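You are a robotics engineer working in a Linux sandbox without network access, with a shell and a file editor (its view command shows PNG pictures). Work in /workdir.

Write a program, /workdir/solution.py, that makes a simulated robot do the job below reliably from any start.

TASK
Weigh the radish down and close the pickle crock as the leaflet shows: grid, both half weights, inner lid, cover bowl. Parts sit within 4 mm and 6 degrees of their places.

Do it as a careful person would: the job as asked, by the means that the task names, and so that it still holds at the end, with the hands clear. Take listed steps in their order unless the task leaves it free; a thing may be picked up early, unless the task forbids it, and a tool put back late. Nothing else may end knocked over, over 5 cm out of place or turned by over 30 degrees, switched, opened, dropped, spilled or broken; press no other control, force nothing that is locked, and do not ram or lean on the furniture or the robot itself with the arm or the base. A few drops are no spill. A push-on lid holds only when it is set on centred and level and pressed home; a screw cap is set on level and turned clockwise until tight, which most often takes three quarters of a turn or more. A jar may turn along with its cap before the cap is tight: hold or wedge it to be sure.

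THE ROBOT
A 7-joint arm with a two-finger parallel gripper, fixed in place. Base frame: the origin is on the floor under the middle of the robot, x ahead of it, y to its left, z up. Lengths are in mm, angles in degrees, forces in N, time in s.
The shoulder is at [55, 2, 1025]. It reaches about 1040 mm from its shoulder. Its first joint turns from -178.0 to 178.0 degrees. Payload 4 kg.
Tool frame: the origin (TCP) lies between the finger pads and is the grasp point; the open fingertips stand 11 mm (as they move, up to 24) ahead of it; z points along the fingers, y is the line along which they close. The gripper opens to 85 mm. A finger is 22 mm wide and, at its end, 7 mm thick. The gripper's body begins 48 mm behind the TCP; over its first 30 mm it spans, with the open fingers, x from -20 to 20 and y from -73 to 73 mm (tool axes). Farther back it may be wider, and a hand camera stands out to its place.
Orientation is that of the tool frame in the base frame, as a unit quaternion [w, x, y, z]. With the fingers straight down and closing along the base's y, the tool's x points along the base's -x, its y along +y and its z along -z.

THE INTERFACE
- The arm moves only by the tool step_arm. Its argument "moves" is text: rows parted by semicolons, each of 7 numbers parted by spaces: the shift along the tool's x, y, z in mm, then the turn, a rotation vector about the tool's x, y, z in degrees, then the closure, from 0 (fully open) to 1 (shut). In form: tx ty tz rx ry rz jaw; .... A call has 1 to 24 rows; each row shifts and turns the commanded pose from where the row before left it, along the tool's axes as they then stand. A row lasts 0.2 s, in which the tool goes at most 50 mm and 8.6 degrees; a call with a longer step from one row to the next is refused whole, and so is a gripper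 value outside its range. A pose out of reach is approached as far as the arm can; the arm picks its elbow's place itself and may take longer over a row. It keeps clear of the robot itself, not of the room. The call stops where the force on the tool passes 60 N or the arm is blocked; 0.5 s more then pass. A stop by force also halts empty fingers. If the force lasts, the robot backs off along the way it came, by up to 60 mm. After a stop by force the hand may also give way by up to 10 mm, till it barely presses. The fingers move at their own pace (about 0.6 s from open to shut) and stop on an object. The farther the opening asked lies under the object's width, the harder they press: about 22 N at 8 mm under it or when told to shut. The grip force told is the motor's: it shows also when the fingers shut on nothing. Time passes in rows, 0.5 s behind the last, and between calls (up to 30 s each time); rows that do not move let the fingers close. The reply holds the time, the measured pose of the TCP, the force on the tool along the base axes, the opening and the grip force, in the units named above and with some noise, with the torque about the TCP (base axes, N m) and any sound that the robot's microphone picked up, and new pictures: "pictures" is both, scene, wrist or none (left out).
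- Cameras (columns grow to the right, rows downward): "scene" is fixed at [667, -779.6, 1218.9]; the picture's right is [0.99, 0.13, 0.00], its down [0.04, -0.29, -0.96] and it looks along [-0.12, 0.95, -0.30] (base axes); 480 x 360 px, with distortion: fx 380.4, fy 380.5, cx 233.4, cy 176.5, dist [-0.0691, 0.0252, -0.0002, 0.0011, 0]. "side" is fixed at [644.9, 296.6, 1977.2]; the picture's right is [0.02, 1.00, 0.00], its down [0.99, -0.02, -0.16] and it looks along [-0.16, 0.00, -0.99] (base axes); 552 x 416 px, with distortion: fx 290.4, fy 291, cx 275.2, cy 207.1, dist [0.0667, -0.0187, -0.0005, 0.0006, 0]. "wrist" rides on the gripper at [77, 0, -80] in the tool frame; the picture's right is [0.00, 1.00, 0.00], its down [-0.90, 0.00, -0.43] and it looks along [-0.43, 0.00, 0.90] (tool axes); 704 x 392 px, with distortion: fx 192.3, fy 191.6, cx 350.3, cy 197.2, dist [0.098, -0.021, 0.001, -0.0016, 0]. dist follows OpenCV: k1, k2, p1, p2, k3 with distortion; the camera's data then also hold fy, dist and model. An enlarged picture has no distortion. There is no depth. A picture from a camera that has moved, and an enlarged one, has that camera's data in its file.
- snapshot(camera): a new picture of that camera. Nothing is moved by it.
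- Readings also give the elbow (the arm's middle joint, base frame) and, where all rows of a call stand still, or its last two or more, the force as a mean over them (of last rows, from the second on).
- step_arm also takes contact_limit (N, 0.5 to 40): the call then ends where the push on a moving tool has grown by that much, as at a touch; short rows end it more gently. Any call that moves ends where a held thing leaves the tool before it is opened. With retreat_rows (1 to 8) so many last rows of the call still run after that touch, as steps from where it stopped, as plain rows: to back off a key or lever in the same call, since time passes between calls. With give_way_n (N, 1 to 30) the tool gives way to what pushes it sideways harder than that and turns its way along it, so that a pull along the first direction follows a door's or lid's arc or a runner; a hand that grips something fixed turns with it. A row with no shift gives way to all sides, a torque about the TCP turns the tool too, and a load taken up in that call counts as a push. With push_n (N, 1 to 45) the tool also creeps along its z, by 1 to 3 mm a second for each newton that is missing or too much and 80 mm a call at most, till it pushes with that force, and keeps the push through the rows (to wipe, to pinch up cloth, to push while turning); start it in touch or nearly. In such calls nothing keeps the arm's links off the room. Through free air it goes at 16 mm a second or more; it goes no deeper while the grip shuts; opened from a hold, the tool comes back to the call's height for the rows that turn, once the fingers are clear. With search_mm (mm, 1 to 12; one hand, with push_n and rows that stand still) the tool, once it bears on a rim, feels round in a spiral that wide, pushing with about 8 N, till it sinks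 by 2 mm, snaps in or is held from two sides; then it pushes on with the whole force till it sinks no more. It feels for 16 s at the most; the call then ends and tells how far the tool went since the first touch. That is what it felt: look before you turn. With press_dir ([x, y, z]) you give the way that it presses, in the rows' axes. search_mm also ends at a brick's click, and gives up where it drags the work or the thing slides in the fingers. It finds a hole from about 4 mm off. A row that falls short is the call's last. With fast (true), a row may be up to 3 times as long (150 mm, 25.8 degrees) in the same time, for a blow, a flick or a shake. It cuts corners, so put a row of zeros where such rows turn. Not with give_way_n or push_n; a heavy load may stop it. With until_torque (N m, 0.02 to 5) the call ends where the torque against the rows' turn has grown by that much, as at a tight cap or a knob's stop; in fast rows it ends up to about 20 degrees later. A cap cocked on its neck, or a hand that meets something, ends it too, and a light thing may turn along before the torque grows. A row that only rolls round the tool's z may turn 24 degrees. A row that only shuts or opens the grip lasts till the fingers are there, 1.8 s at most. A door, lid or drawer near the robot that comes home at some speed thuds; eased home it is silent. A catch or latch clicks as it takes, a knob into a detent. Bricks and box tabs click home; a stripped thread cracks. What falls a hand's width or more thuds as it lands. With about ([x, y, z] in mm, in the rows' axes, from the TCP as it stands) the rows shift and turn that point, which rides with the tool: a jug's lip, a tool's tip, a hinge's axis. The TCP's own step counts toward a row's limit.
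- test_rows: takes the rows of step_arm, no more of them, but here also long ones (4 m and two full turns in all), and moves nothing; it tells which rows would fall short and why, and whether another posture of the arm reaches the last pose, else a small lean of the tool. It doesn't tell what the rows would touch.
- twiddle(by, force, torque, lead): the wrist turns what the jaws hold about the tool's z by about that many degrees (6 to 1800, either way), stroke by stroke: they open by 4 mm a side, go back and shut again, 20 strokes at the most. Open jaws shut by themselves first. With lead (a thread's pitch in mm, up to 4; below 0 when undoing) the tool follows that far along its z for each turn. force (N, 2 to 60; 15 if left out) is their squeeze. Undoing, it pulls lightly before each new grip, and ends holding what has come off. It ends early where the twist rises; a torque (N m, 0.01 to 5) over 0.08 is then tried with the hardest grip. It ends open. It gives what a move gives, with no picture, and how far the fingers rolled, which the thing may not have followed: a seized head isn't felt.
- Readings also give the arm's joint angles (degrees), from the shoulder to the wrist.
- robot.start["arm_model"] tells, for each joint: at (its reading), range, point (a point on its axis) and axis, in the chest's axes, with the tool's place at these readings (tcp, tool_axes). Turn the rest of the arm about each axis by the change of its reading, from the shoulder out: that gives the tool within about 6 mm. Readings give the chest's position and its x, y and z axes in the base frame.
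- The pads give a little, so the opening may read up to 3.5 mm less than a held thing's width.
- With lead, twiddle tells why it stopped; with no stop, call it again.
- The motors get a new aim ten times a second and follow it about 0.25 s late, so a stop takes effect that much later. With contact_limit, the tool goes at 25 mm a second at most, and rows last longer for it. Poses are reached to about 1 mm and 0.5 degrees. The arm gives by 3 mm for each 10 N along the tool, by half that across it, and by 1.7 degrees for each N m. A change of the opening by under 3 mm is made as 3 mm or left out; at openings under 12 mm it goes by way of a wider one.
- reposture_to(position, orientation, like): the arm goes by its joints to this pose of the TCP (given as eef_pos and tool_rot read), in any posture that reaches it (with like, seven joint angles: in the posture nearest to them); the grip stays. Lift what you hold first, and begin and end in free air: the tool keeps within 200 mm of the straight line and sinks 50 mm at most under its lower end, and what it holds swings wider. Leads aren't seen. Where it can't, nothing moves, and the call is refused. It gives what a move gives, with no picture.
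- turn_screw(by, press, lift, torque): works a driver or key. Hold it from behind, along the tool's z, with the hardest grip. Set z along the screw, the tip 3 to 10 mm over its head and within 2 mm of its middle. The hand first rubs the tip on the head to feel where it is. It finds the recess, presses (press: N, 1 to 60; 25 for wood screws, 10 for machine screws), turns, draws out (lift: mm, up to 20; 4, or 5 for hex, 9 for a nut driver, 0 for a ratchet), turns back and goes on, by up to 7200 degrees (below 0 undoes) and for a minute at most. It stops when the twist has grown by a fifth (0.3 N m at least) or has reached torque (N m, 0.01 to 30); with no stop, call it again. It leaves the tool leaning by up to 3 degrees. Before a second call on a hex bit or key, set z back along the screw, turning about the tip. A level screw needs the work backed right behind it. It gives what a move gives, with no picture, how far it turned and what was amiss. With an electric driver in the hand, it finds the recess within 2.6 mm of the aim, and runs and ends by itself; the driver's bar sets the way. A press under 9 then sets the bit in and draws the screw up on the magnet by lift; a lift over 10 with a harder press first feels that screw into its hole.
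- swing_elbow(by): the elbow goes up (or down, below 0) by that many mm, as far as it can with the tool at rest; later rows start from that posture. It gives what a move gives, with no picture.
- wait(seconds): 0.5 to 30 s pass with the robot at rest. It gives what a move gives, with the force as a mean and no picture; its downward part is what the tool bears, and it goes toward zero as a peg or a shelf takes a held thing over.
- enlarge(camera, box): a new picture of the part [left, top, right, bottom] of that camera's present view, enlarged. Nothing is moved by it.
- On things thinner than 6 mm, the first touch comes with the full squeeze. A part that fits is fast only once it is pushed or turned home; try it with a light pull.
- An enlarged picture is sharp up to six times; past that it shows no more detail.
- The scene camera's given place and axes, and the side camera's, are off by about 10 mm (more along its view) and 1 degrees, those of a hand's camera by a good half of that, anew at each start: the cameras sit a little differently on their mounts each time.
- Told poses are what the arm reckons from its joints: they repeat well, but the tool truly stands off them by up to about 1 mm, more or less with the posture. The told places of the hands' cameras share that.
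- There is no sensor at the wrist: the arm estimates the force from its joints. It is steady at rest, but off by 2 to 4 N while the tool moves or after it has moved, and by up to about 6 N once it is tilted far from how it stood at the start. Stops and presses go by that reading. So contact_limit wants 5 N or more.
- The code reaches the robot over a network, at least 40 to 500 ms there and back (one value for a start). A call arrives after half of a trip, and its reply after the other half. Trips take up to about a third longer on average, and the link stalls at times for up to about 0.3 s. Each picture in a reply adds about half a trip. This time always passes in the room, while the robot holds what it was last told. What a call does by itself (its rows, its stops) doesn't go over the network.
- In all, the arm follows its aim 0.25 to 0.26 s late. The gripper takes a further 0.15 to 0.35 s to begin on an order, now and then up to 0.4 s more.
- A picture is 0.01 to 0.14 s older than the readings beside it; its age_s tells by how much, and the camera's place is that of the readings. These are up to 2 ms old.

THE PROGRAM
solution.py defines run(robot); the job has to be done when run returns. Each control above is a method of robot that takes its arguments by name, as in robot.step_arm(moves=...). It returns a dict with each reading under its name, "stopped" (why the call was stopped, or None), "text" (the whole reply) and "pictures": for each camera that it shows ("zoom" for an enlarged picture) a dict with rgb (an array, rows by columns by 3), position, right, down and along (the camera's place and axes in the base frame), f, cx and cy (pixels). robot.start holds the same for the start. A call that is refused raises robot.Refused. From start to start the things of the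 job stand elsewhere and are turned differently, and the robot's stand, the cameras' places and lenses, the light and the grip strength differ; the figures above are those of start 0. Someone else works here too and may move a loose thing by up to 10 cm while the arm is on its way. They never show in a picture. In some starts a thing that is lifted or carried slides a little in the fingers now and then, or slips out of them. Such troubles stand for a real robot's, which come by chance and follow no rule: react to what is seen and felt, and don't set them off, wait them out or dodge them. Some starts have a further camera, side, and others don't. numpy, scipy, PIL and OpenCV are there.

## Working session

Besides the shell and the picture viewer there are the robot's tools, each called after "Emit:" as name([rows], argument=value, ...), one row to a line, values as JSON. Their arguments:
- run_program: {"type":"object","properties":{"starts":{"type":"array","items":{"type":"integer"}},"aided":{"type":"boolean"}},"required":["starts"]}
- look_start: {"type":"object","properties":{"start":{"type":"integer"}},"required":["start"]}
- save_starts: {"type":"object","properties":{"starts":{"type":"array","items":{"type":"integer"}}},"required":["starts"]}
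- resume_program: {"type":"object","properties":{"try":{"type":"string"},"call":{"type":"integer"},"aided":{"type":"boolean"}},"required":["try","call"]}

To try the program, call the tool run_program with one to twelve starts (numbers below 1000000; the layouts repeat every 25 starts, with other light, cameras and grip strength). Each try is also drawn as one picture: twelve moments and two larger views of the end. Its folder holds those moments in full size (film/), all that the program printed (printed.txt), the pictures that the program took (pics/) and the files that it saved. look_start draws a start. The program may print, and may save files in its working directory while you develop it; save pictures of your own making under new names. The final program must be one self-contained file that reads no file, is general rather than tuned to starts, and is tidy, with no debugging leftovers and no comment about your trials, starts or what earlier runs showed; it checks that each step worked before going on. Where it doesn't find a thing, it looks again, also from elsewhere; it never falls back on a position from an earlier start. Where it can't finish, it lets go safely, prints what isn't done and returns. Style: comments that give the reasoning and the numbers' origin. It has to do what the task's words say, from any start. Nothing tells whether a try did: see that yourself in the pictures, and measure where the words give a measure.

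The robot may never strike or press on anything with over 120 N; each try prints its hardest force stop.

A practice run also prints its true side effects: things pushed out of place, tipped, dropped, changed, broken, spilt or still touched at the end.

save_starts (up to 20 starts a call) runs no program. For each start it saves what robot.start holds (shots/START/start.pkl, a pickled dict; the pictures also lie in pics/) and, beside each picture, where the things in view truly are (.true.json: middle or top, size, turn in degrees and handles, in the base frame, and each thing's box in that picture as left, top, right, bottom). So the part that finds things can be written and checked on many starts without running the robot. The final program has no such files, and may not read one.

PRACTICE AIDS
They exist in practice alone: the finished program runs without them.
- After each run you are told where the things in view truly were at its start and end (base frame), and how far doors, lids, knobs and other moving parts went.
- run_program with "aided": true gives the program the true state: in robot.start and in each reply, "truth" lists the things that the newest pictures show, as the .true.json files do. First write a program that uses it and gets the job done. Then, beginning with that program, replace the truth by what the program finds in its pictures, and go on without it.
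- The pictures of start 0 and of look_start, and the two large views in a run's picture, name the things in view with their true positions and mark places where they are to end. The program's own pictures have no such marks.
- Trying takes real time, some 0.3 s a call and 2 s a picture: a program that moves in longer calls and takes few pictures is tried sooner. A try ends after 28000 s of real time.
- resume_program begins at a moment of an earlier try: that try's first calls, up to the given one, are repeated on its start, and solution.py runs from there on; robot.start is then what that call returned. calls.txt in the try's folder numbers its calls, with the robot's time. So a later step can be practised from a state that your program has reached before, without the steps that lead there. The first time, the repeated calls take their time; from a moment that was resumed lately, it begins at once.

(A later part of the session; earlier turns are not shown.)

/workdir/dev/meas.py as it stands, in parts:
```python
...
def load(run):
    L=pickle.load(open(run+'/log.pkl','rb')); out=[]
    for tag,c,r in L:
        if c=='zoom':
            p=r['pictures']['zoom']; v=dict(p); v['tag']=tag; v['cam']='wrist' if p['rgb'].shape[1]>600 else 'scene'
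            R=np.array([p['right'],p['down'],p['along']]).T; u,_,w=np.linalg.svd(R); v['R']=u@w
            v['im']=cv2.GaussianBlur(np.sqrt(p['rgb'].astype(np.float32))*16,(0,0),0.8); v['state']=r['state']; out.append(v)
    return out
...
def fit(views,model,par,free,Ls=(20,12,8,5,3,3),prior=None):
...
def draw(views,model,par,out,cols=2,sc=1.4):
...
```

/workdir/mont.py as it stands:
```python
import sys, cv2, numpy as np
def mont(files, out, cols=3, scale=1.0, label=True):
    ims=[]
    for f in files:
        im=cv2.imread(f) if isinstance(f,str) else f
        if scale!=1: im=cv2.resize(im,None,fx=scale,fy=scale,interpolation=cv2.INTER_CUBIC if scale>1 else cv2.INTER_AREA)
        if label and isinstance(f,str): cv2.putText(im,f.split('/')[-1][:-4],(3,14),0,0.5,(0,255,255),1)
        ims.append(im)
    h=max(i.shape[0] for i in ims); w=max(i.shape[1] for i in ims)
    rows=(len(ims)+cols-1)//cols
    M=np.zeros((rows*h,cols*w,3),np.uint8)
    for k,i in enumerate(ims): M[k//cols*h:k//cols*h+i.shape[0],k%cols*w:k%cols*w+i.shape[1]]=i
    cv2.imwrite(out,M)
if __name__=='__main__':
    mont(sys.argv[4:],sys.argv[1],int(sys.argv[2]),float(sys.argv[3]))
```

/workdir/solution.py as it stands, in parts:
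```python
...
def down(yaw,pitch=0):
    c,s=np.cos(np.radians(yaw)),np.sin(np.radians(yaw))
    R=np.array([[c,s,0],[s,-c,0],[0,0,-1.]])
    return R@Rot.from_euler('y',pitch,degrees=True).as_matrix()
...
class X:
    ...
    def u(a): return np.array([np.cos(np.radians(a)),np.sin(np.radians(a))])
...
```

View /workdir/tmp/m.png

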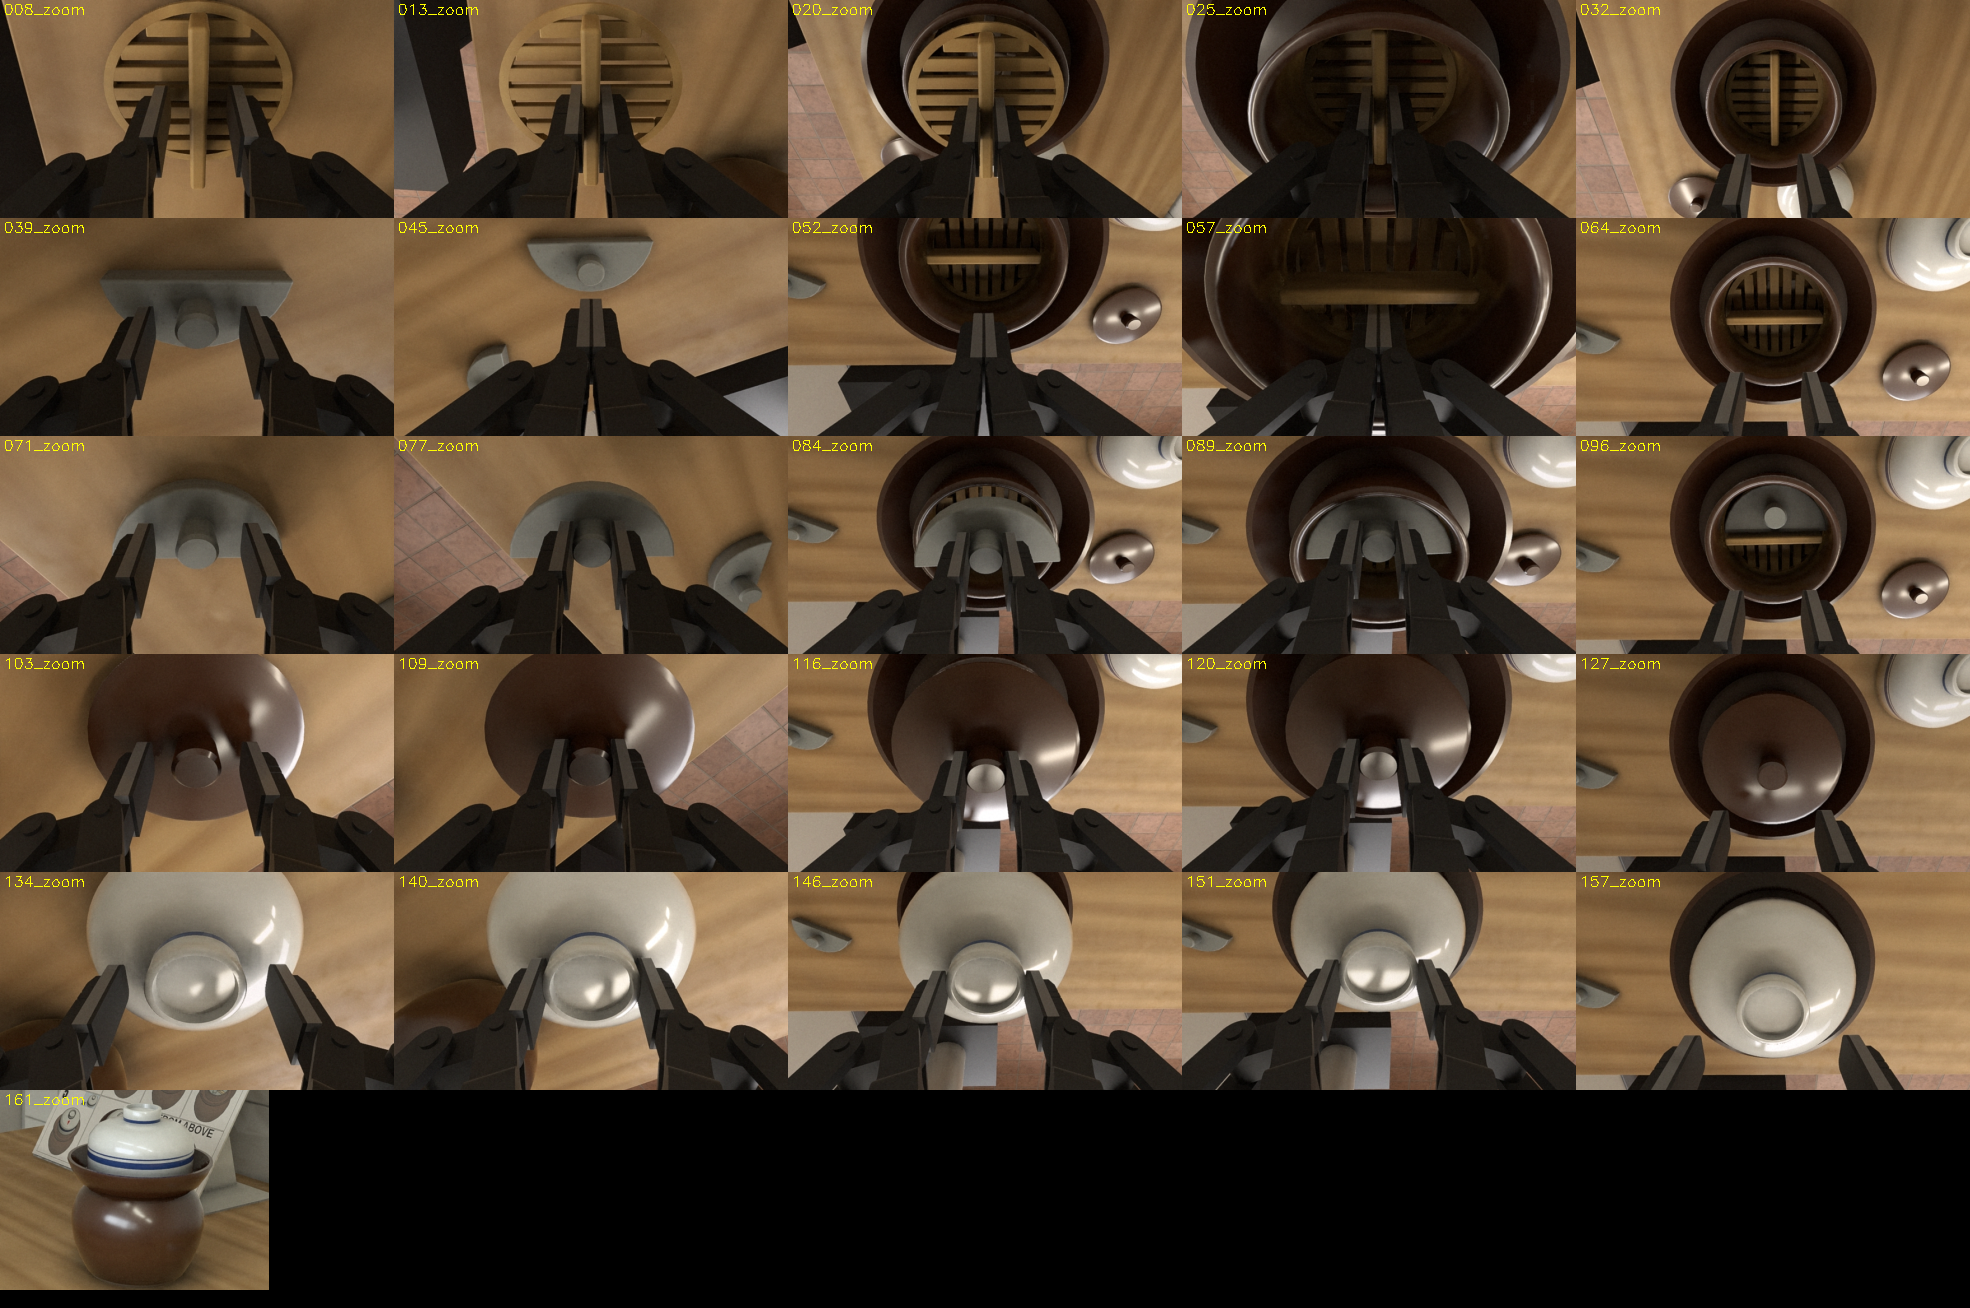

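```bash
cd /workdir; cat > dev/m2.py <<'E'
from meas import *
import m1
V=load('runs/006_start12'); W=[v for v in V if v['cam']=='wrist']
V7=load('runs/007_start12')
for v in V7:
    if v['tag']=='grid after' or v['tag']=='bowl after': pass
par=pickle.load(open('tmp/par.pkl','rb'))
par.update(w0=0,w1=1,w2=4,w3=0,w4=.2,w5=0,cz=896,wh=14,wa=62,wx=399.5,wy=213.3,gz=745,lz=751,bz=786,czi=896,cri=87.5)
ws=['w%d'%i for i in range(6)]
pri={k:(0,3 if int(k[1])<3 else .3) for k in ws}
def model(q,v,o):
    P,T,vis=m1.model(q,v,o)
    return P,T,vis
m1.full=False
fit([v for v in W if v['tag'] in('crock','w1')],model,par,ws+['cz','cx','cy','wx','wy','wa','wh'],prior=pri,Ls=(8,6,4,3,3))
fit(W,model,par,ws+['cz','bz','cx','cy','lx','ly','gx','gy','bx','by','wx','wy','wa','wh','lz','gz'],prior=pri,Ls=(8,5,3,3))
m1.full=True
fit(W,model,par,['nr','nz','nri','nzi','cri','czi','ga','gl','gw','gh','gri','lkr','lkz','bkr','bkri','bkz','wk','wkr','wkz','wr','wf'],Ls=(6,4,3,3))
draw([W[0],W[4],W[7],W[10],W[-2],W[-1]],model,par,'tmp/m.png',sc=1.3)
pickle.dump(par,open('tmp/par2.pkl','wb'))
E
python3 dev/m2.py
```

```text
med res 0.32 {'w0': -0.64, 'w1': 2.12, 'w2': 0.96, 'w3': -0.65, 'w4': 0.43, 'w5': 0.06, 'cz': 899.37, 'cx': 480.72, 'cy': -99.89, 'wx': 399.68, 'wy': 213.16, 'wa': 61.69, 'wh': 16.23}
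med res 0.29 {'w0': 0.71, 'w1': 3.78, 'w2': 1.13, 'w3': -0.26, 'w4': -0.1, 'w5': 1.14, 'cz': 899.37, 'bz': 791.34, 'cx': 480.71, 'cy': -99.88, 'lx': 331.64, 'ly': -351.24, 'gx': 308.52, 'gy': 69.7, 'bx': 553.14, 'by': -312.51, 'wx': 400.14, 'wy': 213.43, 'wa': 59.54, 'wh': 17.1, 'lz': 755.76, 'gz': 750.56}
med res 0.32 {'nr': 58.58, 'nz': 911.63, 'nri': 52.13, 'nzi': 909.0, 'cri': 88.02, 'czi': 899.05, 'ga': 94.78, 'gl': 45.77, 'gw': 4.03, 'gh': 31.81, 'gri': 45.35, 'lkr': 10.0, 'lkz': 775.04, 'bkr': 22.09, 'bkri': 18.98, 'bkz': 828.02, 'wk': 24.54, 'wkr': 9.96, 'wkz': 33.04, 'wr': 50.14, 'wf': 5.1}
```

View /workdir/tmp/m.png

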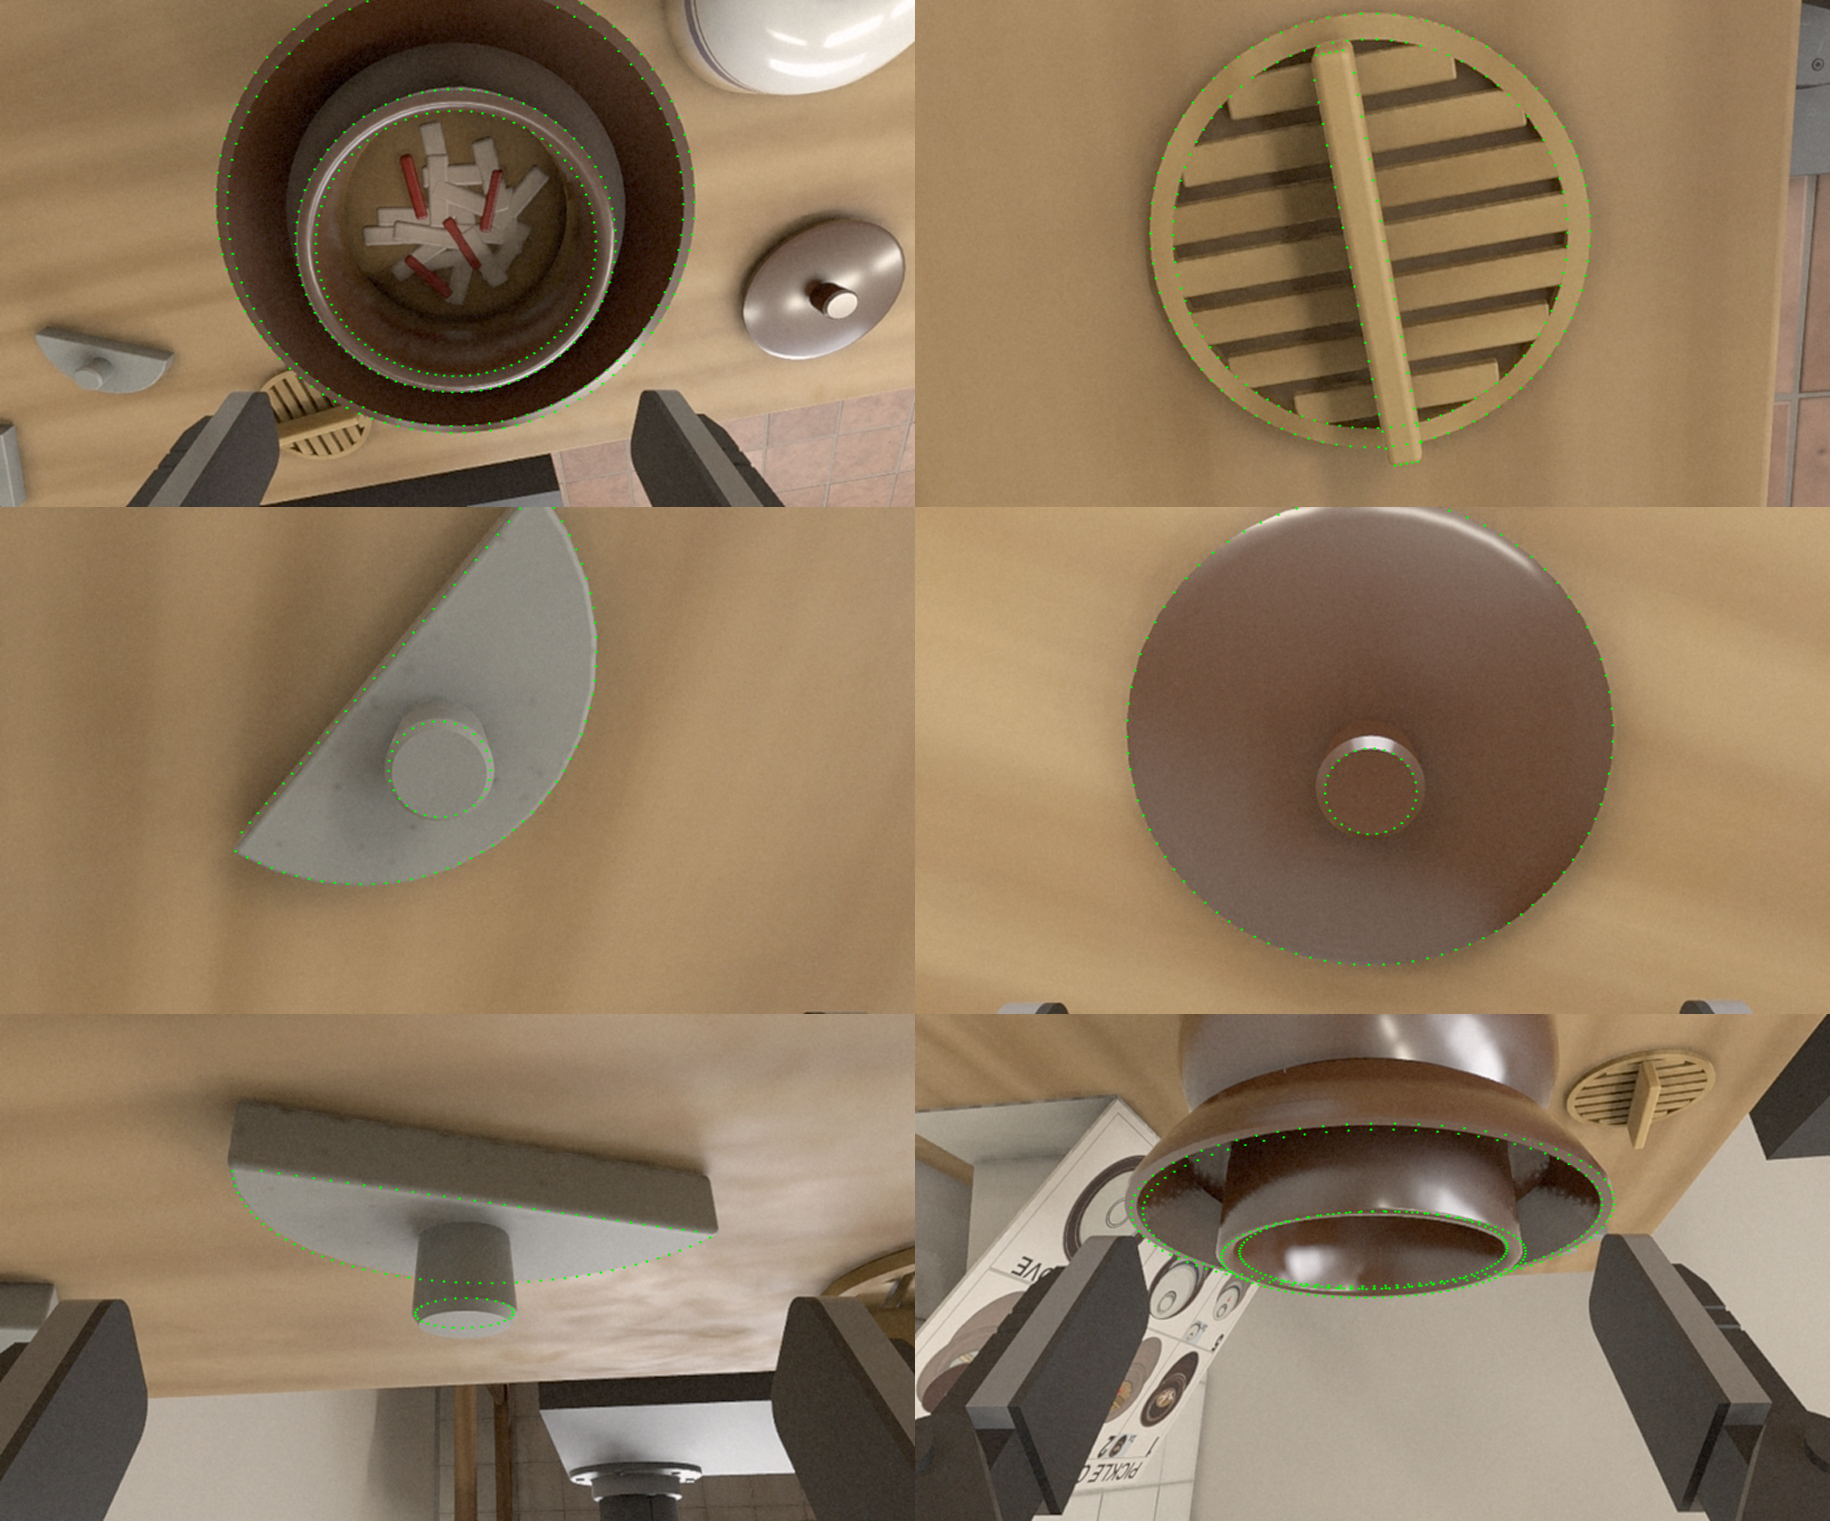

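```bash
cd /workdir; mkdir -p src; cat > src/a_geom.py <<'E'
import itertools

import cv2
import numpy as np
from scipy.optimize import least_squares
from scipy.spatial.transform import Rotation

# ---------------------------------------------------------------------------
# Poses: 4 x 4 matrices, mm and degrees
# ---------------------------------------------------------------------------

UP = np.array([0.0, 0.0, 1.0])
inv = np.linalg.inv
norm = np.linalg.norm


def pose(shift=(0, 0, 0), turn=(0, 0, 0)):
    """A pose from a shift and a rotation vector."""
    m = np.eye(4)
    m[:3, :3] = cv2.Rodrigues(np.radians(np.array(turn, float)))[0]
    m[:3, 3] = shift
    return m


def upright(place, yaw=0.0):
    return pose(place, (0, 0, yaw))


def fingers_down(place, yaw, pitch=0.0):
    """A tool pose with its x towards yaw; a pitch swings the fingers that way too."""
    return upright(place, yaw) @ pose(turn=(180, 0, 0)) @ pose(turn=(0, pitch, 0))


def apply(m, points):
    return np.asarray(points, float) @ m[:3, :3].T + m[:3, 3]


def turn_of(m):
    return Rotation.from_matrix(m[:3, :3]).as_rotvec(degrees=True)


def bearing(vector):
    return np.degrees(np.arctan2(vector[1], vector[0]))


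def heading(yaw):
    return np.array([np.cos(np.radians(yaw)), np.sin(np.radians(yaw)), 0.0])


def wrap(angle, period=360.0):
    return (angle + period / 2) % period - period / 2


def yaw_of(m):
    return bearing(m[:3, 0])


def tilt_of(m):
    """The angle between a pose's z and the vertical, whether z points up or down."""
    return np.degrees(np.arccos(min(1.0, abs(m[2, 2]))))


def shifted(m, shift):
    """The pose moved along the base's axes."""
    return pose(shift) @ m


def at_height(m, z):
    return shifted(m, (z - m[2, 3]) * UP)


def gap(a, b):
    """The level distance between two poses."""
    return norm(a[:2, 3] - b[:2, 3])


class Trouble(Exception):
    """A step did not work out; the message says what was seen or felt."""


E
cat > src/e_arm.py <<'E'
# ---------------------------------------------------------------------------
# The arm
# ---------------------------------------------------------------------------

class Arm:
    """Turns poses in the base frame into rows, and knows what the arm can reach."""

    def __init__(self, robot):
        self.robot = robot
        self.reading = robot.start
        self.closure = 0.0
        model = robot.start["arm_model"]
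        joints = np.array(model["point"], float)
        self.shoulder = np.array(robot.start["chest position"]) + [*joints[0, :2], joints[1, 2]]
        self.upper_arm = norm(joints[3] - joints[1])
        self.forearm = norm(joints[5] - joints[3])
        self.hand = norm(np.array(model["tcp"]) - joints[5])

    @property
    def tool(self):
        w, x, y, z = self.reading["tool_rot"]
        turn = Rotation.from_quat([x, y, z, w]).as_rotvec(degrees=True)
        return pose(self.reading["eef_pos"], turn)

    @property
    def opening(self):
        return self.reading["grip_width"]

    def azimuth(self, place):
        return bearing(np.asarray(place)[:2] - self.shoulder[:2])

    def wrist(self, tool):
        return tool[:3, 3] - self.hand * tool[:3, 2]

    def roll(self, tool):
        """About what the last joint reads in this pose: 0 with the camera outermost."""
        return wrap(self.split(tool)[0] - self.azimuth(self.wrist(tool)))

    def reaches(self, tool):
        """Whether the pose lies well inside the joints' ranges, with the elbow up."""
        span = self.wrist(tool) - self.shoulder
        d, a, b = norm(span), self.upper_arm, self.forearm
        # 15 mm short of full stretch the elbow is still bent by 23 degrees; the
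        # lower bound keeps it 15 degrees off its other stop.
        if not 325 < d < a + b - 15 or abs(self.roll(tool)) > 162:
            return False
        along = span / d
        above = UP - along * along[2]
        foot = (a * a - b * b + d * d) / (2 * d)
        elbow = foot * along + np.sqrt(a * a - foot * foot) * above / norm(above)
        bend = np.degrees(np.arccos(np.clip((span - elbow) @ tool[:3, 2] / b, -1, 1)))
        return bend < 111                      # the sixth joint ends at 117 degrees

    @staticmethod
    def split(tool):
        """A tool pose as a yaw with the fingers straight down, then a lean (rotation vector)."""
        axis = np.cross(-UP, tool[:3, 2])
        lean = axis * tilt_of(tool) / max(norm(axis), 1e-9)
        return yaw_of(pose(turn=-lean) @ tool), lean

    def path(self, goal, step):
        """Poses along the straight line to the goal, eased in and out."""
        start = self.tool
        (yaw, lean), (end_yaw, end_lean) = self.split(start), self.split(goal)
        # Turn the way that keeps the last joint between its stops, even if it is longer.
        joint = self.reading["joint angles"][6]
        roll = joint + wrap(self.roll(start) - joint)
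        swing = wrap(self.azimuth(self.wrist(goal)) - self.azimuth(self.wrist(start)))
        turn = self.roll(goal) - roll + swing
        if abs(wrap(turn)) < 20:
            turn = wrap(turn)
        shift = goal[:3, 3] - start[:3, 3]
        size = max(norm(shift) / step, (abs(turn) + norm(end_lean - lean)) / 8.2)
        speeds = np.ones(int(size) + 1)
        if size > 2:
            speeds = np.r_[0.3, 0.7, np.ones(int(size) - 1), 0.7, 0.3]
        for s in np.cumsum(speeds) / speeds.sum():
            turned = pose(turn=lean + s * (end_lean - lean)) @ fingers_down((0, 0, 0), yaw + s * turn)
            yield shifted(turned, start[:3, 3] + s * shift)

    def send(self, rows, **options):
        text = ";".join(" ".join(f"{v:.3f}" for v in (*row, self.closure)) for row in rows)
        self.reading = self.robot.step_arm(moves=text, **options)
        return self.reading["stopped"]

    def move(self, goal, step=45.0, **options):
        """Go to the goal. Returns why the robot stopped on the way, or None."""
        poses = [self.tool, *self.path(goal, step)]
        steps = [inv(a) @ b for a, b in zip(poses, poses[1:])]
        rows = [[*s[:3, 3], *turn_of(s)] for s in steps]
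        for first in range(0, len(rows), 24):
            stopped = self.send(rows[first:first + 24], **options)
            if stopped:
                return stopped
        return None

    def set_opening(self, width):
        self.closure = float(np.clip(1 - width / 85.0, 0, 1))
        self.send([[0] * 6] * 2)
        self.pause()

    def pause(self):
        self.reading = self.robot.wait(seconds=0.5)


E
cat > dev/e3.py <<'E'
import pickle
def run(robot):
    arm=Arm(robot); log=[]; truth={}
    def cam(p):
        m=np.eye(4); u,_,w=np.linalg.svd(np.array([p['right'],p['down'],p['along']]).T); m[:3,:3]=u@w; m[:3,3]=p['position']; return m
    mount=inv(arm.tool)@cam(robot.start['pictures']['wrist'])
    def note(r):
        t=r['truth']; t=t['things'] if isinstance(t,dict) else t
        for k in t:
            n=k['name']
            if n=='half weight' and n in truth and norm(np.array(truth[n]['centre'])-k['centre'])>5: n='half weight2'
            truth[n]=k
    note(robot.start)
    def snap(tag,c=None,rad=None):
        r=robot.snapshot(camera='wrist'); note(r); p=r['pictures']['wrist']; log.append((tag,'wide',p,{k:v for k,v in arm.reading.items() if k not in('pictures','truth')}))
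        if c is None: return
        for cc,rr in zip(c,rad):
            C=cam(p); q=apply(inv(C),np.array(cc)); a=np.linspace(0,6.28,24); d=q/norm(q); u=np.cross(d,[0,1,0]); u/=norm(u); v=np.cross(d,u)
            X=q+rr*(np.outer(np.cos(a),u)+np.outer(np.sin(a),v)); uv=X[:,:2]/X[:,2:]; uv*=1+.098*(uv**2).sum(1)[:,None]-.021*(uv**2).sum(1)[:,None]**2; uv=uv*p['f']+[p['cx'],p['cy']]
            H,W=p['rgb'].shape[:2]
            z=robot.enlarge(camera='wrist',box=[int(max(0,uv[:,0].min())),int(max(0,uv[:,1].min())),int(min(W,uv[:,0].max())),int(min(H,uv[:,1].max()))])
            log.append((tag,'zoom',z['pictures']['zoom'],log[-1][3]))
    def go(g):
        if not arm.reaches(g): print('unreachable',g[:3,3].round()); return False
        s=arm.move(g); e=inv(g)@arm.tool; a=norm(e[:3,3]); arm.move(g); e2=inv(g)@arm.tool; arm.move(g); e3=inv(g)@arm.tool
        print('go',g[:3,3].round(),s,'err',e[:3,3].round(1),turn_of(e).round(1),e2[:3,3].round(1),e3[:3,3].round(1),turn_of(e3).round(1),'roll',round(arm.roll(g)),arm.reading['joint angles']); return True
    def view(c,yaw,pitch,dist,side=0):
        g=fingers_down((0,0,0),yaw,pitch); C=g@mount
        d=C[:3,2]-0.2*C[:3,1]+side*C[:3,0]; d/=norm(d)
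        return shifted(g,np.array(c)-dist*d-C[:3,3])
    az0=arm.azimuth(truth['pickle crock']['centre']) if 'pickle crock' in truth else 45
    for da in (-45,0,45):
        a=az0+da; go(fingers_down(arm.shoulder*[1,1,0]+400*heading(a)+1130*UP,a,28)); snap('survey')
    c=np.array(truth['pickle crock']['centre'])+[0,0,70]; az=arm.azimuth(c)
    for dy,pitch,dist,side in ((0,0,200,0),(90,20,230,0.3),(90,-20,260,-0.3),(-90,-20,260,0.3),(-90,20,230,-0.3),(0,25,330,0)):
        if go(view(c,az+dy,pitch,dist,side)):
            if dy==0: snap('crock',[c,apply(arm.tool,[0,0,-5])],[100,45])
            else: snap('crock',[c],[100])
    for n,rad,h in (('bamboo grid',60,0),('half weight',58,0),('inner lid',65,0),('cover bowl',82,0)):
        c=np.array(truth[n]['centre']); az=arm.azimuth(c)
        for dy,pitch,dist in ((0,25,300),(100,-25,420),(-100,-10,340)):
            g=view(c,az+dy,pitch,dist)
            g=at_height(g,max(g[2,3],945))
            arm.move(at_height(arm.tool,1000))
            if arm.reaches(g) and arm.reaches(at_height(g,1000)): arm.move(at_height(g,1000)); go(g); snap(n,[c],[rad])
    pickle.dump((log,truth,mount),open('log.pkl','wb'))
E
cat src/a_geom.py src/e_arm.py dev/e3.py > solution.py
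```

```text
(no output)
```

Emit:
run_program(starts=[12,3,8,20], aided=true)

```text
start 12: the program ran to its end; ended at 137 s after 116 calls; force stops 0; side effects: none; picture: runs/008_start12/film.png
truly, at the start (base frame, mm): bamboo grid middle [308.0, 69.0, 754.0], turned 96.0 degrees; half weight middle [399.0, 213.0, 756.0], turned 62.0 degrees; half weight middle [328.0, 379.0, 756.0], turned -30.0 degrees; inner lid middle [331.0, -351.0, 755.0], turned -37.0 degrees; cover bowl middle [552.0, -313.0, 784.0], turned -73.0 degrees; pickle crock middle [480.0, -100.0, 824.0], turned -90.0 degrees
truly, at the end (base frame, mm): bamboo grid middle [308.0, 69.0, 754.0], turned 96.0 degrees; half weight middle [399.0, 213.0, 756.0], turned 62.0 degrees; half weight middle [328.0, 379.0, 756.0], turned -30.0 degrees; inner lid middle [331.0, -351.0, 755.0], turned -37.0 degrees; cover bowl middle [552.0, -313.0, 784.0], turned -73.0 degrees; pickle crock middle [480.0, -100.0, 824.0], turned -90.0 degrees; lid middle [810.0, -650.0, 866.0], turned -90.0 degrees
-93. 1008.] None err [-1.1  0.2 -1.3] [-0.1 -0.1  0.4] [0.1 0.2 0.3] [ 0.1  0.2 -0. ] [-0.1  0.  -0.2] roll 0 [-22.4, 15.9, -11.6, 95.3, 3.5, 69.2, -3.2]
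go [ 401. -150. 1013.] None err [-0.  -0.   0.4] [-0.   0.3  0.1] [ 0.4 -0.4 -0.6] [-0.1 -0.   0.3] [-0.3 -0.  -0.1] roll 115 [-59.5, 18.1, -27.2, 97.2, -11.2, 73.4, 113.4]
go [ 560.  -76. 1052.] None err [0.8 1.  1.1] [ 0.1 -0.   0.1] [-0.6 -0.8 -0.6] [ 0.4 -0.1  0.4] [-0.1 -0.4 -0.2] roll 74 [-8.4, 32.4, -21.2, 67.0, 29.8, 91.2, 64.5]
go [ 542. -157. 1052.] None err [ 0.1 -0.7 -0.2] [-0.2  0.  -0.1] [0.4 0.8 0.8] [ 0.  -0.7 -1. ] [-0.2  0.   0.2] roll -74 [-25.1, 30.9, 8.5, 67.0, -23.1, 89.5, -69.4]
go [ 433.  -20. 1013.] None err [-0.3  0.3  0.7] [ 0.3  0.2 -0.4] [-0.2  0.1 -0.2] [-0.   0.1 -0. ] [ 0.3  0.2 -0.1] roll -115 [18.8, 16.0, 9.1, 97.7, 16.7, 75.0, -118.7]
go [ 386.  -77. 1114.] None err [0.  0.4 0.2] [ 0.2 -0.1  0. ] [-0.3  0.7  0.6] [ 0.7 -0.7  0.1] [-0.1 -0.6 -0.1] roll 0 [12.9, -16.1, 17.9, 111.7, 9.7, 59.6, -11.1]
go [ 237.  216. 1040.] None err [-0.2 -0.2  0.5] [ 0.   0.1 -0. ] [-0.3 -0.2 -0.1] [-0.4 -0.2 -0.2] [-0.  0.  0.] roll 45 [45.7, 10.6, -28.6, 102.9, 21.1, 87.7, 36.2]
go [314.  19. 999.] None err [ 0.1  0.7 -0. ] [0.2 0.  0. ] [-0.1 -1.4 -0.5] [0.2 0.8 0.7] [0.2 0.  0. ] roll -77 [2.6, -3.2, 10.2, 120.0, -10.2, 65.5, -72.6]
go [ 289.  333. 1042.] None err [-0.7 -0.6  0.3] [-0.1  0.2  0.2] [ 0.4  0.5 -0.7] [-0.9 -0.6  0.3] [-0.2  0.1 -0.2] roll 60 [49.9, 24.5, -32.6, 85.7, 32.0, 90.7, 45.9]
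go [ 419.  166. 1001.] None err [-0.3  0.6 -0.2] [-0.4  0.  -0.1] [ 0.3 -0.1  0.1] [ 0.1 -0.   0.3] [-0.1 -0.2 -0.1] roll -85 [21.9, 14.8, 6.6, 98.8, -12.8, 68.1, -78.3]
go [ 440. -230. 1041.] None err [-0.3 -0.1 -0.9] [ 0.2 -0.  -0. ] [ 0.5  0.4 -0.4] [0.2 0.3 0.1] [-0.1 -0.1 -0.2] roll 64 [-15.5, 25.9, 0.8, 79.4, 22.2, 86.6, 60.4]
go [ 287. -375. 1000.] None err [0.1 1.1 0.2] [ 0.1 -0.1  0.1] [-0.5 -0.5  0. ] [-0.1  0.5  0.2] [-0.  -0.2 -0.4] roll -86 [-37.5, 22.9, 41.1, 92.4, -25.8, 74.2, -67.3]
go [ 475. -263.  974.] None err [ 0.1 -0.2  0.5] [-0.  -0.1 -0.3] [ 0.4  0.  -0.5] [-0.1  0.1  0.6] [ 0.4 -0.1 -0.1] roll 0 [-22.1, 14.0, 13.2, 110.9, -8.6, 30.8, 8.3]
go [ 613. -162. 1070.] None err [-0.1 -0.9 -0.8] [-0.1 -0.3  0.4] [ 0.1  0.2 -0.1] [0.8 0.6 1. ] [ 0.3 -0.1  0.3] roll 71 [-4.2, 44.3, -0.7, 41.5, 24.8, 101.9, 74.5]
go [ 518. -351. 1029.] None err [-1.5  0.6 -0.1] [ 0.4  0.3 -0.3] [ 0.2  0.3 -0.5] [0.3 0.2 0.9] [-0.2 -0.1 -0.1] roll -90 [-29.5, 40.0, 30.7, 56.1, -29.1, 90.5, -77.7]

start 3: the program ran to its end; ended at 144 s after 119 calls; force stops 0; side effects: none; picture: runs/008_start3/film.png
truly, at the start (base frame, mm): bamboo grid middle [161.0, 485.0, 754.0], turned 114.0 degrees; half weight middle [321.0, 539.0, 756.0], turned -110.0 degrees; half weight middle [19.0, 611.0, 756.0], turned 115.0 degrees; inner lid middle [323.0, 305.0, 755.0], turned 163.0 degrees; cover bowl middle [547.0, 247.0, 784.0], turned 103.0 degrees
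truly, at the end (base frame, mm): bamboo grid middle [161.0, 485.0, 754.0], turned 114.0 degrees; half weight middle [321.0, 539.0, 756.0], turned -110.0 degrees; half weight middle [19.0, 611.0, 756.0], turned 115.0 degrees; inner lid middle [323.0, 305.0, 755.0], turned 163.0 degrees; cover bowl middle [547.0, 247.0, 784.0], turned 103.0 degrees; pickle crock middle [445.0, 446.0, 824.0], turned -45.0 degrees
[ 0.3 -0.2 -0.4] [-0.2  0.1 -0.1] [0.1 0.2 0.2] roll 0 [32.1, 41.3, -37.6, 59.6, 23.8, 85.6, -14.9]
go [ 453.  354. 1018.] None err [-0. -0. -1.] [ 0.3  0.  -0.1] [ 0.6  0.3 -0.1] [-1.5 -0.6  1. ] [-0.2  0.1  0.3] roll 108 [3.0, 50.7, -68.9, 64.5, 26.5, 87.2, 78.8]
unreachable [ 459.  531. 1056.]
unreachable [ 527.  472. 1056.]
go [ 352.  440. 1018.] None err [-1.1  0.1 -0.3] [-0.2 -0.1 -0.1] [0.4 0.3 0.3] [0.3 0.1 0.2] [ 0.2  0.2 -0. ] roll -108 [61.5, 35.8, -11.4, 65.7, 25.4, 87.3, -115.1]
go [ 382.  372. 1119.] None err [ 1.3 -0.  -0.2] [ 0.1 -0.2  0.1] [-0.4  0.4  0.4] [ 0.2 -0.5 -0.5] [ 0.1 -0.2 -0. ] roll 0 [19.0, 9.3, -35.6, 89.8, 8.2, 57.9, -6.7]
go [143. 395. 950.] None err [0.6 0.4 0.6] [ 0.1 -0.2 -0.1] [ 0.1 -0.   0.2] [-0.3  0.1 -0.1] [ 0.1  0.3 -0. ] roll 0 [37.8, 9.1, -44.3, 126.2, 18.3, 22.8, -17.4]
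go [  -6.  491. 1043.] None err [ 0.1 -0.8  0.1] [-0.2  0.4 -0.1] [0.8 0.3 0.3] [-0.5  0.7 -0.3] [ 0.2 -0.3 -0.2] roll 67 [85.7, 42.5, -55.8, 66.8, 51.5, 105.1, 44.9]
go [ 211.  465. 1004.] None err [0.1 0.1 0.3] [ 0.2  0.  -0. ] [-0.1  0.  -0.4] [-0.   0.   0.1] [ 0.2  0.  -0. ] roll -87 [51.5, 28.3, -22.7, 80.3, 0.6, 72.5, -93.5]
go [281. 456. 952.] None err [-0.3  0.4  0.4] [-0.1 -0.  -0.1] [ 0.2  0.1 -0.5] [-0.6  0.2  0.3] [-0.1 -0.  -0.1] roll 0 [37.1, 21.8, -35.4, 109.3, 28.7, 30.2, -25.6]
go [ 160.  585. 1045.] None err [-0.1  0.7  1.8] [0.3 0.1 0.1] [ 0.2 -0.7 -1. ] [-0.9 -0.1 -1.1] [-0.1 -0.1 -0. ] roll 72 [80.2, 51.4, -41.4, 39.7, 53.9, 108.2, 63.7]
go [ 364.  507. 1006.] None err [ 0.5  0.4 -0.4] [ 0.3  0.1 -0.1] [-0.2 -0.5  0.2] [ 0.  -0.  -0.5] [-0.1 -0.2 -0.1] roll -90 [45.4, 42.7, -19.5, 53.9, 3.0, 84.2, -96.0]
go [ 180.  391. 1044.] None err [-0.  -0.4  0.3] [ 0.2  0.2 -0.1] [-0.3 -0.6 -0. ] [-0.   1.1 -0. ] [ 0.  -0.2 -0. ] roll 60 [55.3, 32.3, -56.2, 83.3, 41.8, 99.0, 36.2]
go [ 357.  263. 1005.] None err [-0.7 -0.2  0.6] [-0.1 -0.1 -0. ] [ 0.4  0.5 -0.7] [-0.2  0.   1. ] [-0.2 -0.1 -0. ] roll -85 [21.0, 16.1, -16.4, 97.4, -6.0, 67.8, -85.3]
go [465. 205. 980.] None err [-0.3 -0.7  0. ] [ 0.1 -0.3  0.2] [-0.4  0.  -0.6] [0.3 0.4 0.2] [ 0.1 -0.3  0.2] roll 0 [4.5, 10.8, -25.5, 114.9, 10.2, 30.9, -9.5]
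go [ 447.  381. 1073.] None err [-0.4 -0.3 -0.2] [ 0.1  0.1 -0.2] [-0.5 -0.7 -0.1] [0.7 0.6 0.5] [ 0.  -0.3  0.5] roll 69 [43.6, 42.5, -35.5, 50.8, 44.9, 105.7, 59.5]
go [ 562.  196. 1034.] None err [-0.4  0.4 -0.6] [ 0.3 -0.1 -0. ] [-0.  -0.1  0.5] [ 0.2 -0.1  0.4] [0.2 0.2 0.1] roll -89 [13.7, 32.6, -3.3, 65.1, -8.1, 82.4, -88.6]

start 8: the program ran to its end; ended at 153 s after 115 calls; force stops 0; side effects: none; picture: runs/008_start8/film.png
truly, at the start (base frame, mm): bamboo grid middle [293.0, -110.0, 754.0], turned -102.0 degrees; half weight middle [411.0, 145.0, 756.0], turned 150.0 degrees; half weight middle [363.0, 278.0, 756.0], turned 47.0 degrees; inner lid middle [392.0, -355.0, 755.0], turned 58.0 degrees; cover bowl middle [444.0, -530.0, 784.0], turned -97.0 degrees; pickle crock middle [480.0, -150.0, 824.0], turned -90.0 degrees
truly, at the end (base frame, mm): bamboo grid middle [293.0, -110.0, 754.0], turned -102.0 degrees; half weight middle [411.0, 145.0, 756.0], turned 150.0 degrees; half weight middle [363.0, 278.0, 756.0], turned 47.0 degrees; inner lid middle [392.0, -355.0, 755.0], turned 58.0 degrees; cover bowl middle [444.0, -530.0, 784.0], turned -97.0 degrees
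41. 1008.] None err [ 1.   0.1 -0.4] [0.1 0.5 0.2] [ 0.3 -0.2 -1.3] [0.2 0.1 0.8] [-0.  -0.2 -0.4] roll 0 [-33.0, 18.3, -17.8, 92.8, 6.0, 70.0, -5.2]
go [ 397. -192. 1012.] None err [ 0.3 -0.  -0.2] [-0.1  0.5  0.4] [-0.4 -0.6 -0.2] [ 0.2 -0.1  1.1] [ 0.  -0.2 -0.2] roll 114 [-70.7, 22.1, -37.3, 94.2, -6.2, 73.3, 107.4]
go [ 564. -137. 1052.] None err [-1.   0.5 -0.5] [ 0.1 -0.1  0.3] [ 0.6 -0.3 -0.3] [-0.1  0.   1.1] [ 0.2  0.1 -0.1] roll 74 [-17.3, 35.4, -26.1, 62.9, 32.6, 93.6, 64.2]
go [ 535. -213. 1052.] None err [ 0.2  0.3 -0.3] [-0.1  0.2  0. ] [-0.6  0.1 -0.1] [-0.6  0.1 -0.1] [ 0.1 -0.2  0. ] roll -74 [-33.8, 32.3, 3.4, 64.5, -21.1, 89.3, -71.4]
go [ 441.  -64. 1012.] None err [ 0.3 -0.2  0.4] [-0.2  0.4 -0.2] [0.3 0.1 0.5] [0.2 0.3 0.2] [ 0.1 -0.1 -0.1] roll -115 [7.6, 17.6, 4.0, 95.3, 17.6, 75.9, -118.9]
go [ 387. -118. 1113.] None err [-0.4 -0.5 -0.2] [-0.2  0.   0.4] [0.5 0.  0.1] [0.4 0.1 0.2] [ 0.  -0.  -0.1] roll 0 [-1.5, -13.8, 13.7, 110.8, 5.9, 57.8, -6.1]
go [ 337.   46. 1040.] None err [0.9 0.6 0.2] [-0.1 -0.2 -0.4] [-0.3 -0.1  0.2] [-0.2 -0.2 -0. ] [ 0.3 -0.2  0.2] roll 46 [18.8, 9.6, -11.7, 103.0, 19.0, 86.7, 39.6]
go [ 264. -150.  999.] None err [-0.4 -0.2 -0.8] [ 0.1  0.5 -0.3] [-0.6 -0.2  0.3] [ 0.7 -0.2  0.1] [-0.2 -0.2  0.4] roll -77 [-22.0, -3.7, 25.5, 120.1, -9.1, 65.9, -74.3]
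go [ 325.  282. 1042.] None err [ 0.1 -0.1 -1. ] [-0.  -0.   0.1] [0.1 0.1 0.9] [-0.5 -0.   0.1] [0.1 0.3 0.1] roll 59 [38.8, 23.3, -35.7, 88.0, 31.4, 90.9, 43.6]
go [ 421.   96. 1001.] None err [-0.8  0.4 -0.4] [ 0.2  0.1 -0.1] [ 0.2 -0.1 -0.1] [ 0.3 -0.2  0.5] [-0.  -0.3 -0.1] roll -84 [9.9, 12.2, 4.5, 102.4, -12.1, 67.2, -78.1]
go [ 328. -288.  945.] None err [-0.6 -0.8 -0.5] [-0.1  0.2  0.3] [0.7 0.2 0.3] [-0.6 -0.1 -0.2] [-0.2 -0.4 -0.4] roll 0 [-18.0, 4.9, 31.7, 129.6, -8.6, 21.8, 9.7]
go [ 490. -226. 1041.] None err [-0.5 -0.4 -0.5] [-0.3  0.2  0.1] [0.2 0.2 0.6] [-0.1 -0.1  0.1] [ 0.1 -0.3 -0. ] roll 67 [-6.7, 30.9, 12.0, 71.4, 17.5, 87.3, 68.4]
go [ 350. -381. 1000.] None err [0.  0.2 0.6] [ 0.3 -0.2  0. ] [-0.8  0.4 -0. ] [ 0.8  0.  -0.3] [-0.1  0.2 -0.1] roll -88 [-27.5, 31.3, 52.2, 84.5, -34.0, 80.6, -63.4]
go [ 389. -456.  974.] None err [-0.  -0.2 -0.2] [ 0.2 -0.  -0.2] [-0.   0.6 -0.3] [-0.4 -0.6 -0.1] [-0.   0.   0.3] roll 0 [-32.4, 23.8, 30.7, 99.0, -23.0, 36.9, 19.6]
go [ 399. -551. 1029.] None err [-0.2  0.6  0.6] [ 0.3  0.1 -0.1] [ 0.  -0.6 -0.8] [ 0.1 -0.2  0.3] [-0.3 -0.3  0.1] roll -91 [-54.0, 54.7, 43.5, 28.0, -45.8, 105.2, -83.2]

start 20: the program ran to its end; ended at 171 s after 115 calls; force stops 0; side effects: none; picture: runs/008_start20/film.png
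truly, at the start (base frame, mm): bamboo grid middle [334.0, 211.0, 754.0], turned -161.0 degrees; half weight middle [396.0, 401.0, 756.0], turned 14.0 degrees; half weight middle [145.0, 441.0, 756.0], turned 138.0 degrees; inner lid middle [591.0, 94.0, 755.0], turned -72.0 degrees; cover bowl middle [797.0, -88.0, 784.0], turned -113.0 degrees; pickle crock middle [516.0, 304.0, 824.0], turned -45.0 degrees; leaflet middle [414.0, 671.0, 873.0], turned -36.0 degrees
truly, at the end (base frame, mm): bamboo grid middle [334.0, 211.0, 754.0], turned -161.0 degrees; half weight middle [396.0, 401.0, 756.0], turned 14.0 degrees; half weight middle [145.0, 441.0, 756.0], turned 138.0 degrees; inner lid middle [591.0, 94.0, 755.0], turned -72.0 degrees; cover bowl middle [797.0, -88.0, 784.0], turned -113.0 degrees
3, 3.8]
go [ 492.  288. 1009.] None err [-1.5  1.5  1.1] [0.1 0.  0.6] [-1.3 -0.4  0.1] [ 1.1 -0.1  0.1] [ 0.1  0.1 -0.1] roll 0 [41.7, 30.5, 14.3, 72.8, -7.5, 77.5, 6.1]
go [ 500.  211. 1012.] None err [ 0.3 -0.2 -0.5] [ 0.2 -0.   0.1] [-0.2 -0.4 -0.4] [0.1 0.1 0.4] [-0.1 -0.2  0.1] roll 110 [8.0, 30.6, -9.9, 75.5, -14.1, 80.4, 110.0]
go [ 556.  378. 1052.] None err [-0.1 -0.8 -1.1] [-0.3  0.1 -0.4] [ 0.3 -0.   0.2] [0.3 0.9 0.9] [ 0.1 -0.3  0. ] roll 77 [47.3, 51.8, 2.3, 27.7, 18.6, 104.3, 81.9]
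go [ 599.  312. 1053.] None err [-0.7  0.4 -0.6] [-0.2 -0.2  0.2] [ 0.5  0.2 -0.1] [-0.3 -0.4 -0.1] [ 0.  -0.1 -0.5] roll -77 [23.4, 51.2, 12.8, 28.9, -30.0, 105.4, -77.6]
go [ 424.  325. 1012.] None err [ 0.9  0.5 -0.6] [-0.1  0.2 -0.2] [-1.1 -0.8  0.3] [-0.7  0.7  0.2] [ 0.5 -0.1 -0. ] roll -110 [70.0, 31.0, 27.9, 77.2, 5.8, 78.6, -102.7]
go [ 434.  248. 1113.] None err [ 0.6  1.  -0.4] [-0.1 -0.   0.2] [-0.5 -0.5  0.6] [-0.2 -0.8 -0.3] [-0.1 -0.1  0.2] roll 0 [48.4, 0.7, 15.1, 98.8, -0.3, 55.7, 0.3]
go [ 216.  320. 1041.] None err [-0.2  0.4  0.1] [-0.3 -0.  -0. ] [ 0.3 -0.2  0.3] [ 0.2 -0.3  0.1] [ 0.1  0.2 -0.1] roll 56 [74.3, 16.5, -9.4, 93.6, 22.5, 85.9, 49.2]
go [ 356.  168. 1000.] None err [ 0.2  0.4 -0.7] [-0.1  0.   0. ] [-0.8  0.2  0.9] [ 0.6 -0.1 -0.4] [ 0.4 -0.3 -0. ] roll -83 [47.7, 8.1, 31.9, 108.8, -15.8, 66.7, -71.8]
go [336. 329. 946.] None err [-1.  -0.8  0.3] [ 0.4 -0.1 -0.1] [ 1.   0.7 -0.8] [-0.3 -0.1 -0.3] [-0.6 -0.   0.1] roll 0 [58.0, 9.1, 8.7, 123.8, -2.6, 22.1, 2.4]
go [ 257.  482. 1043.] None err [-0.7 -0.2 -0.5] [0.  0.  0.1] [0.2 0.  1.2] [-0.4 -0.1 -0.2] [-0.2 -0.1 -0.4] roll 69 [77.4, 35.4, -7.5, 63.1, 27.2, 92.2, 65.1]
go [ 427.  364. 1002.] None err [-0.8 -0.1 -0.2] [-0.1 -0.1  0. ] [-0.1 -0.3  0.1] [ 0.  -0.5  0.5] [ 0.   0.1 -0.2] roll -89 [56.6, 31.8, 30.9, 75.9, -26.0, 79.1, -73.4]
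go [499.  77. 945.] None err [0.  0.5 0.4] [ 0.1 -0.1  0.1] [ 0.6 -0.9 -0.2] [-0.8  0.3 -0.4] [ 0.2 -0.1  0.1] roll 0 [33.4, 11.6, 28.1, 121.9, -17.3, 23.7, 17.5]
go [ 537.  245. 1042.] None err [-0.3 -0.3 -0.6] [0. 0. 0.] [ 0.2 -0.2  0.9] [-0.4  0.1 -0.4] [ 0.1 -0.  -0. ] roll 70 [45.6, 37.4, 11.2, 59.5, 17.2, 91.0, 72.9]
go [ 590.   46. 1001.] None err [-0.7 -0.  -0.5] [ 0.1  0.  -0. ] [-0.5 -0.2 -0.1] [0.8 0.4 0.2] [ 0.1  0.  -0. ] roll -89 [24.3, 37.3, 47.8, 73.0, -36.4, 84.7, -67.2]
go [704. -77. 974.] None err [0.5 0.8 0.3] [ 0.3  0.2 -0.2] [-0.7 -0.6 -0.1] [ 0.4 -0.4 -0.2] [ 0.2 -0.1 -0.2] roll 0 [10.4, 34.8, 29.9, 80.8, -26.7, 45.4, 19.8]
```

```bash
cd /workdir; python3 - <<'E'
import pickle,numpy as np,cv2
from mont import mont
ims=[];sv=[]
for s in (12,3,8,20):
    log,truth,mount=pickle.load(open(f'runs/008_start{s}/log.pkl','rb'))
    print(mount.round(3)[:3])
    z=[l for l in log if l[0]=='crock' and l[1]=='zoom'][1]
    ims.append((255*(z[2]['rgb'][...,::-1]/255.)**.6).astype(np.uint8))
    sv+=[l[2]['rgb'][...,::-1].copy() for l in log if l[0]=='survey']
mont(ims,'tmp/m.png',2,1.35); mont(sv,'tmp/m2.jpg',3,0.9)
E
```

```text
[[ 2.0000e-03 -9.0200e-01 -4.3100e-01  7.6401e+01]
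 [ 1.0000e+00  2.0000e-03  2.0000e-03  3.4700e-01]
 [-1.0000e-03 -4.3100e-01  9.0200e-01 -7.9400e+01]]
[[ 1.0000e-03 -9.0200e-01 -4.3200e-01  7.4501e+01]
 [ 1.0000e+00  0.0000e+00  0.0000e+00 -5.5100e-01]
 [-0.0000e+00 -4.3200e-01  9.0200e-01 -7.4400e+01]]
[[-0.00e+00 -9.03e-01 -4.30e-01  7.68e+01]
 [ 1.00e+00  0.00e+00 -1.00e-03 -6.00e-01]
 [ 1.00e-03 -4.30e-01  9.03e-01 -7.97e+01]]
[[ 1.00e-03 -9.03e-01 -4.29e-01  7.78e+01]
 [ 1.00e+00  2.00e-03 -2.00e-03  2.59e-01]
 [ 3.00e-03 -4.29e-01  9.03e-01 -7.95e+01]]
```

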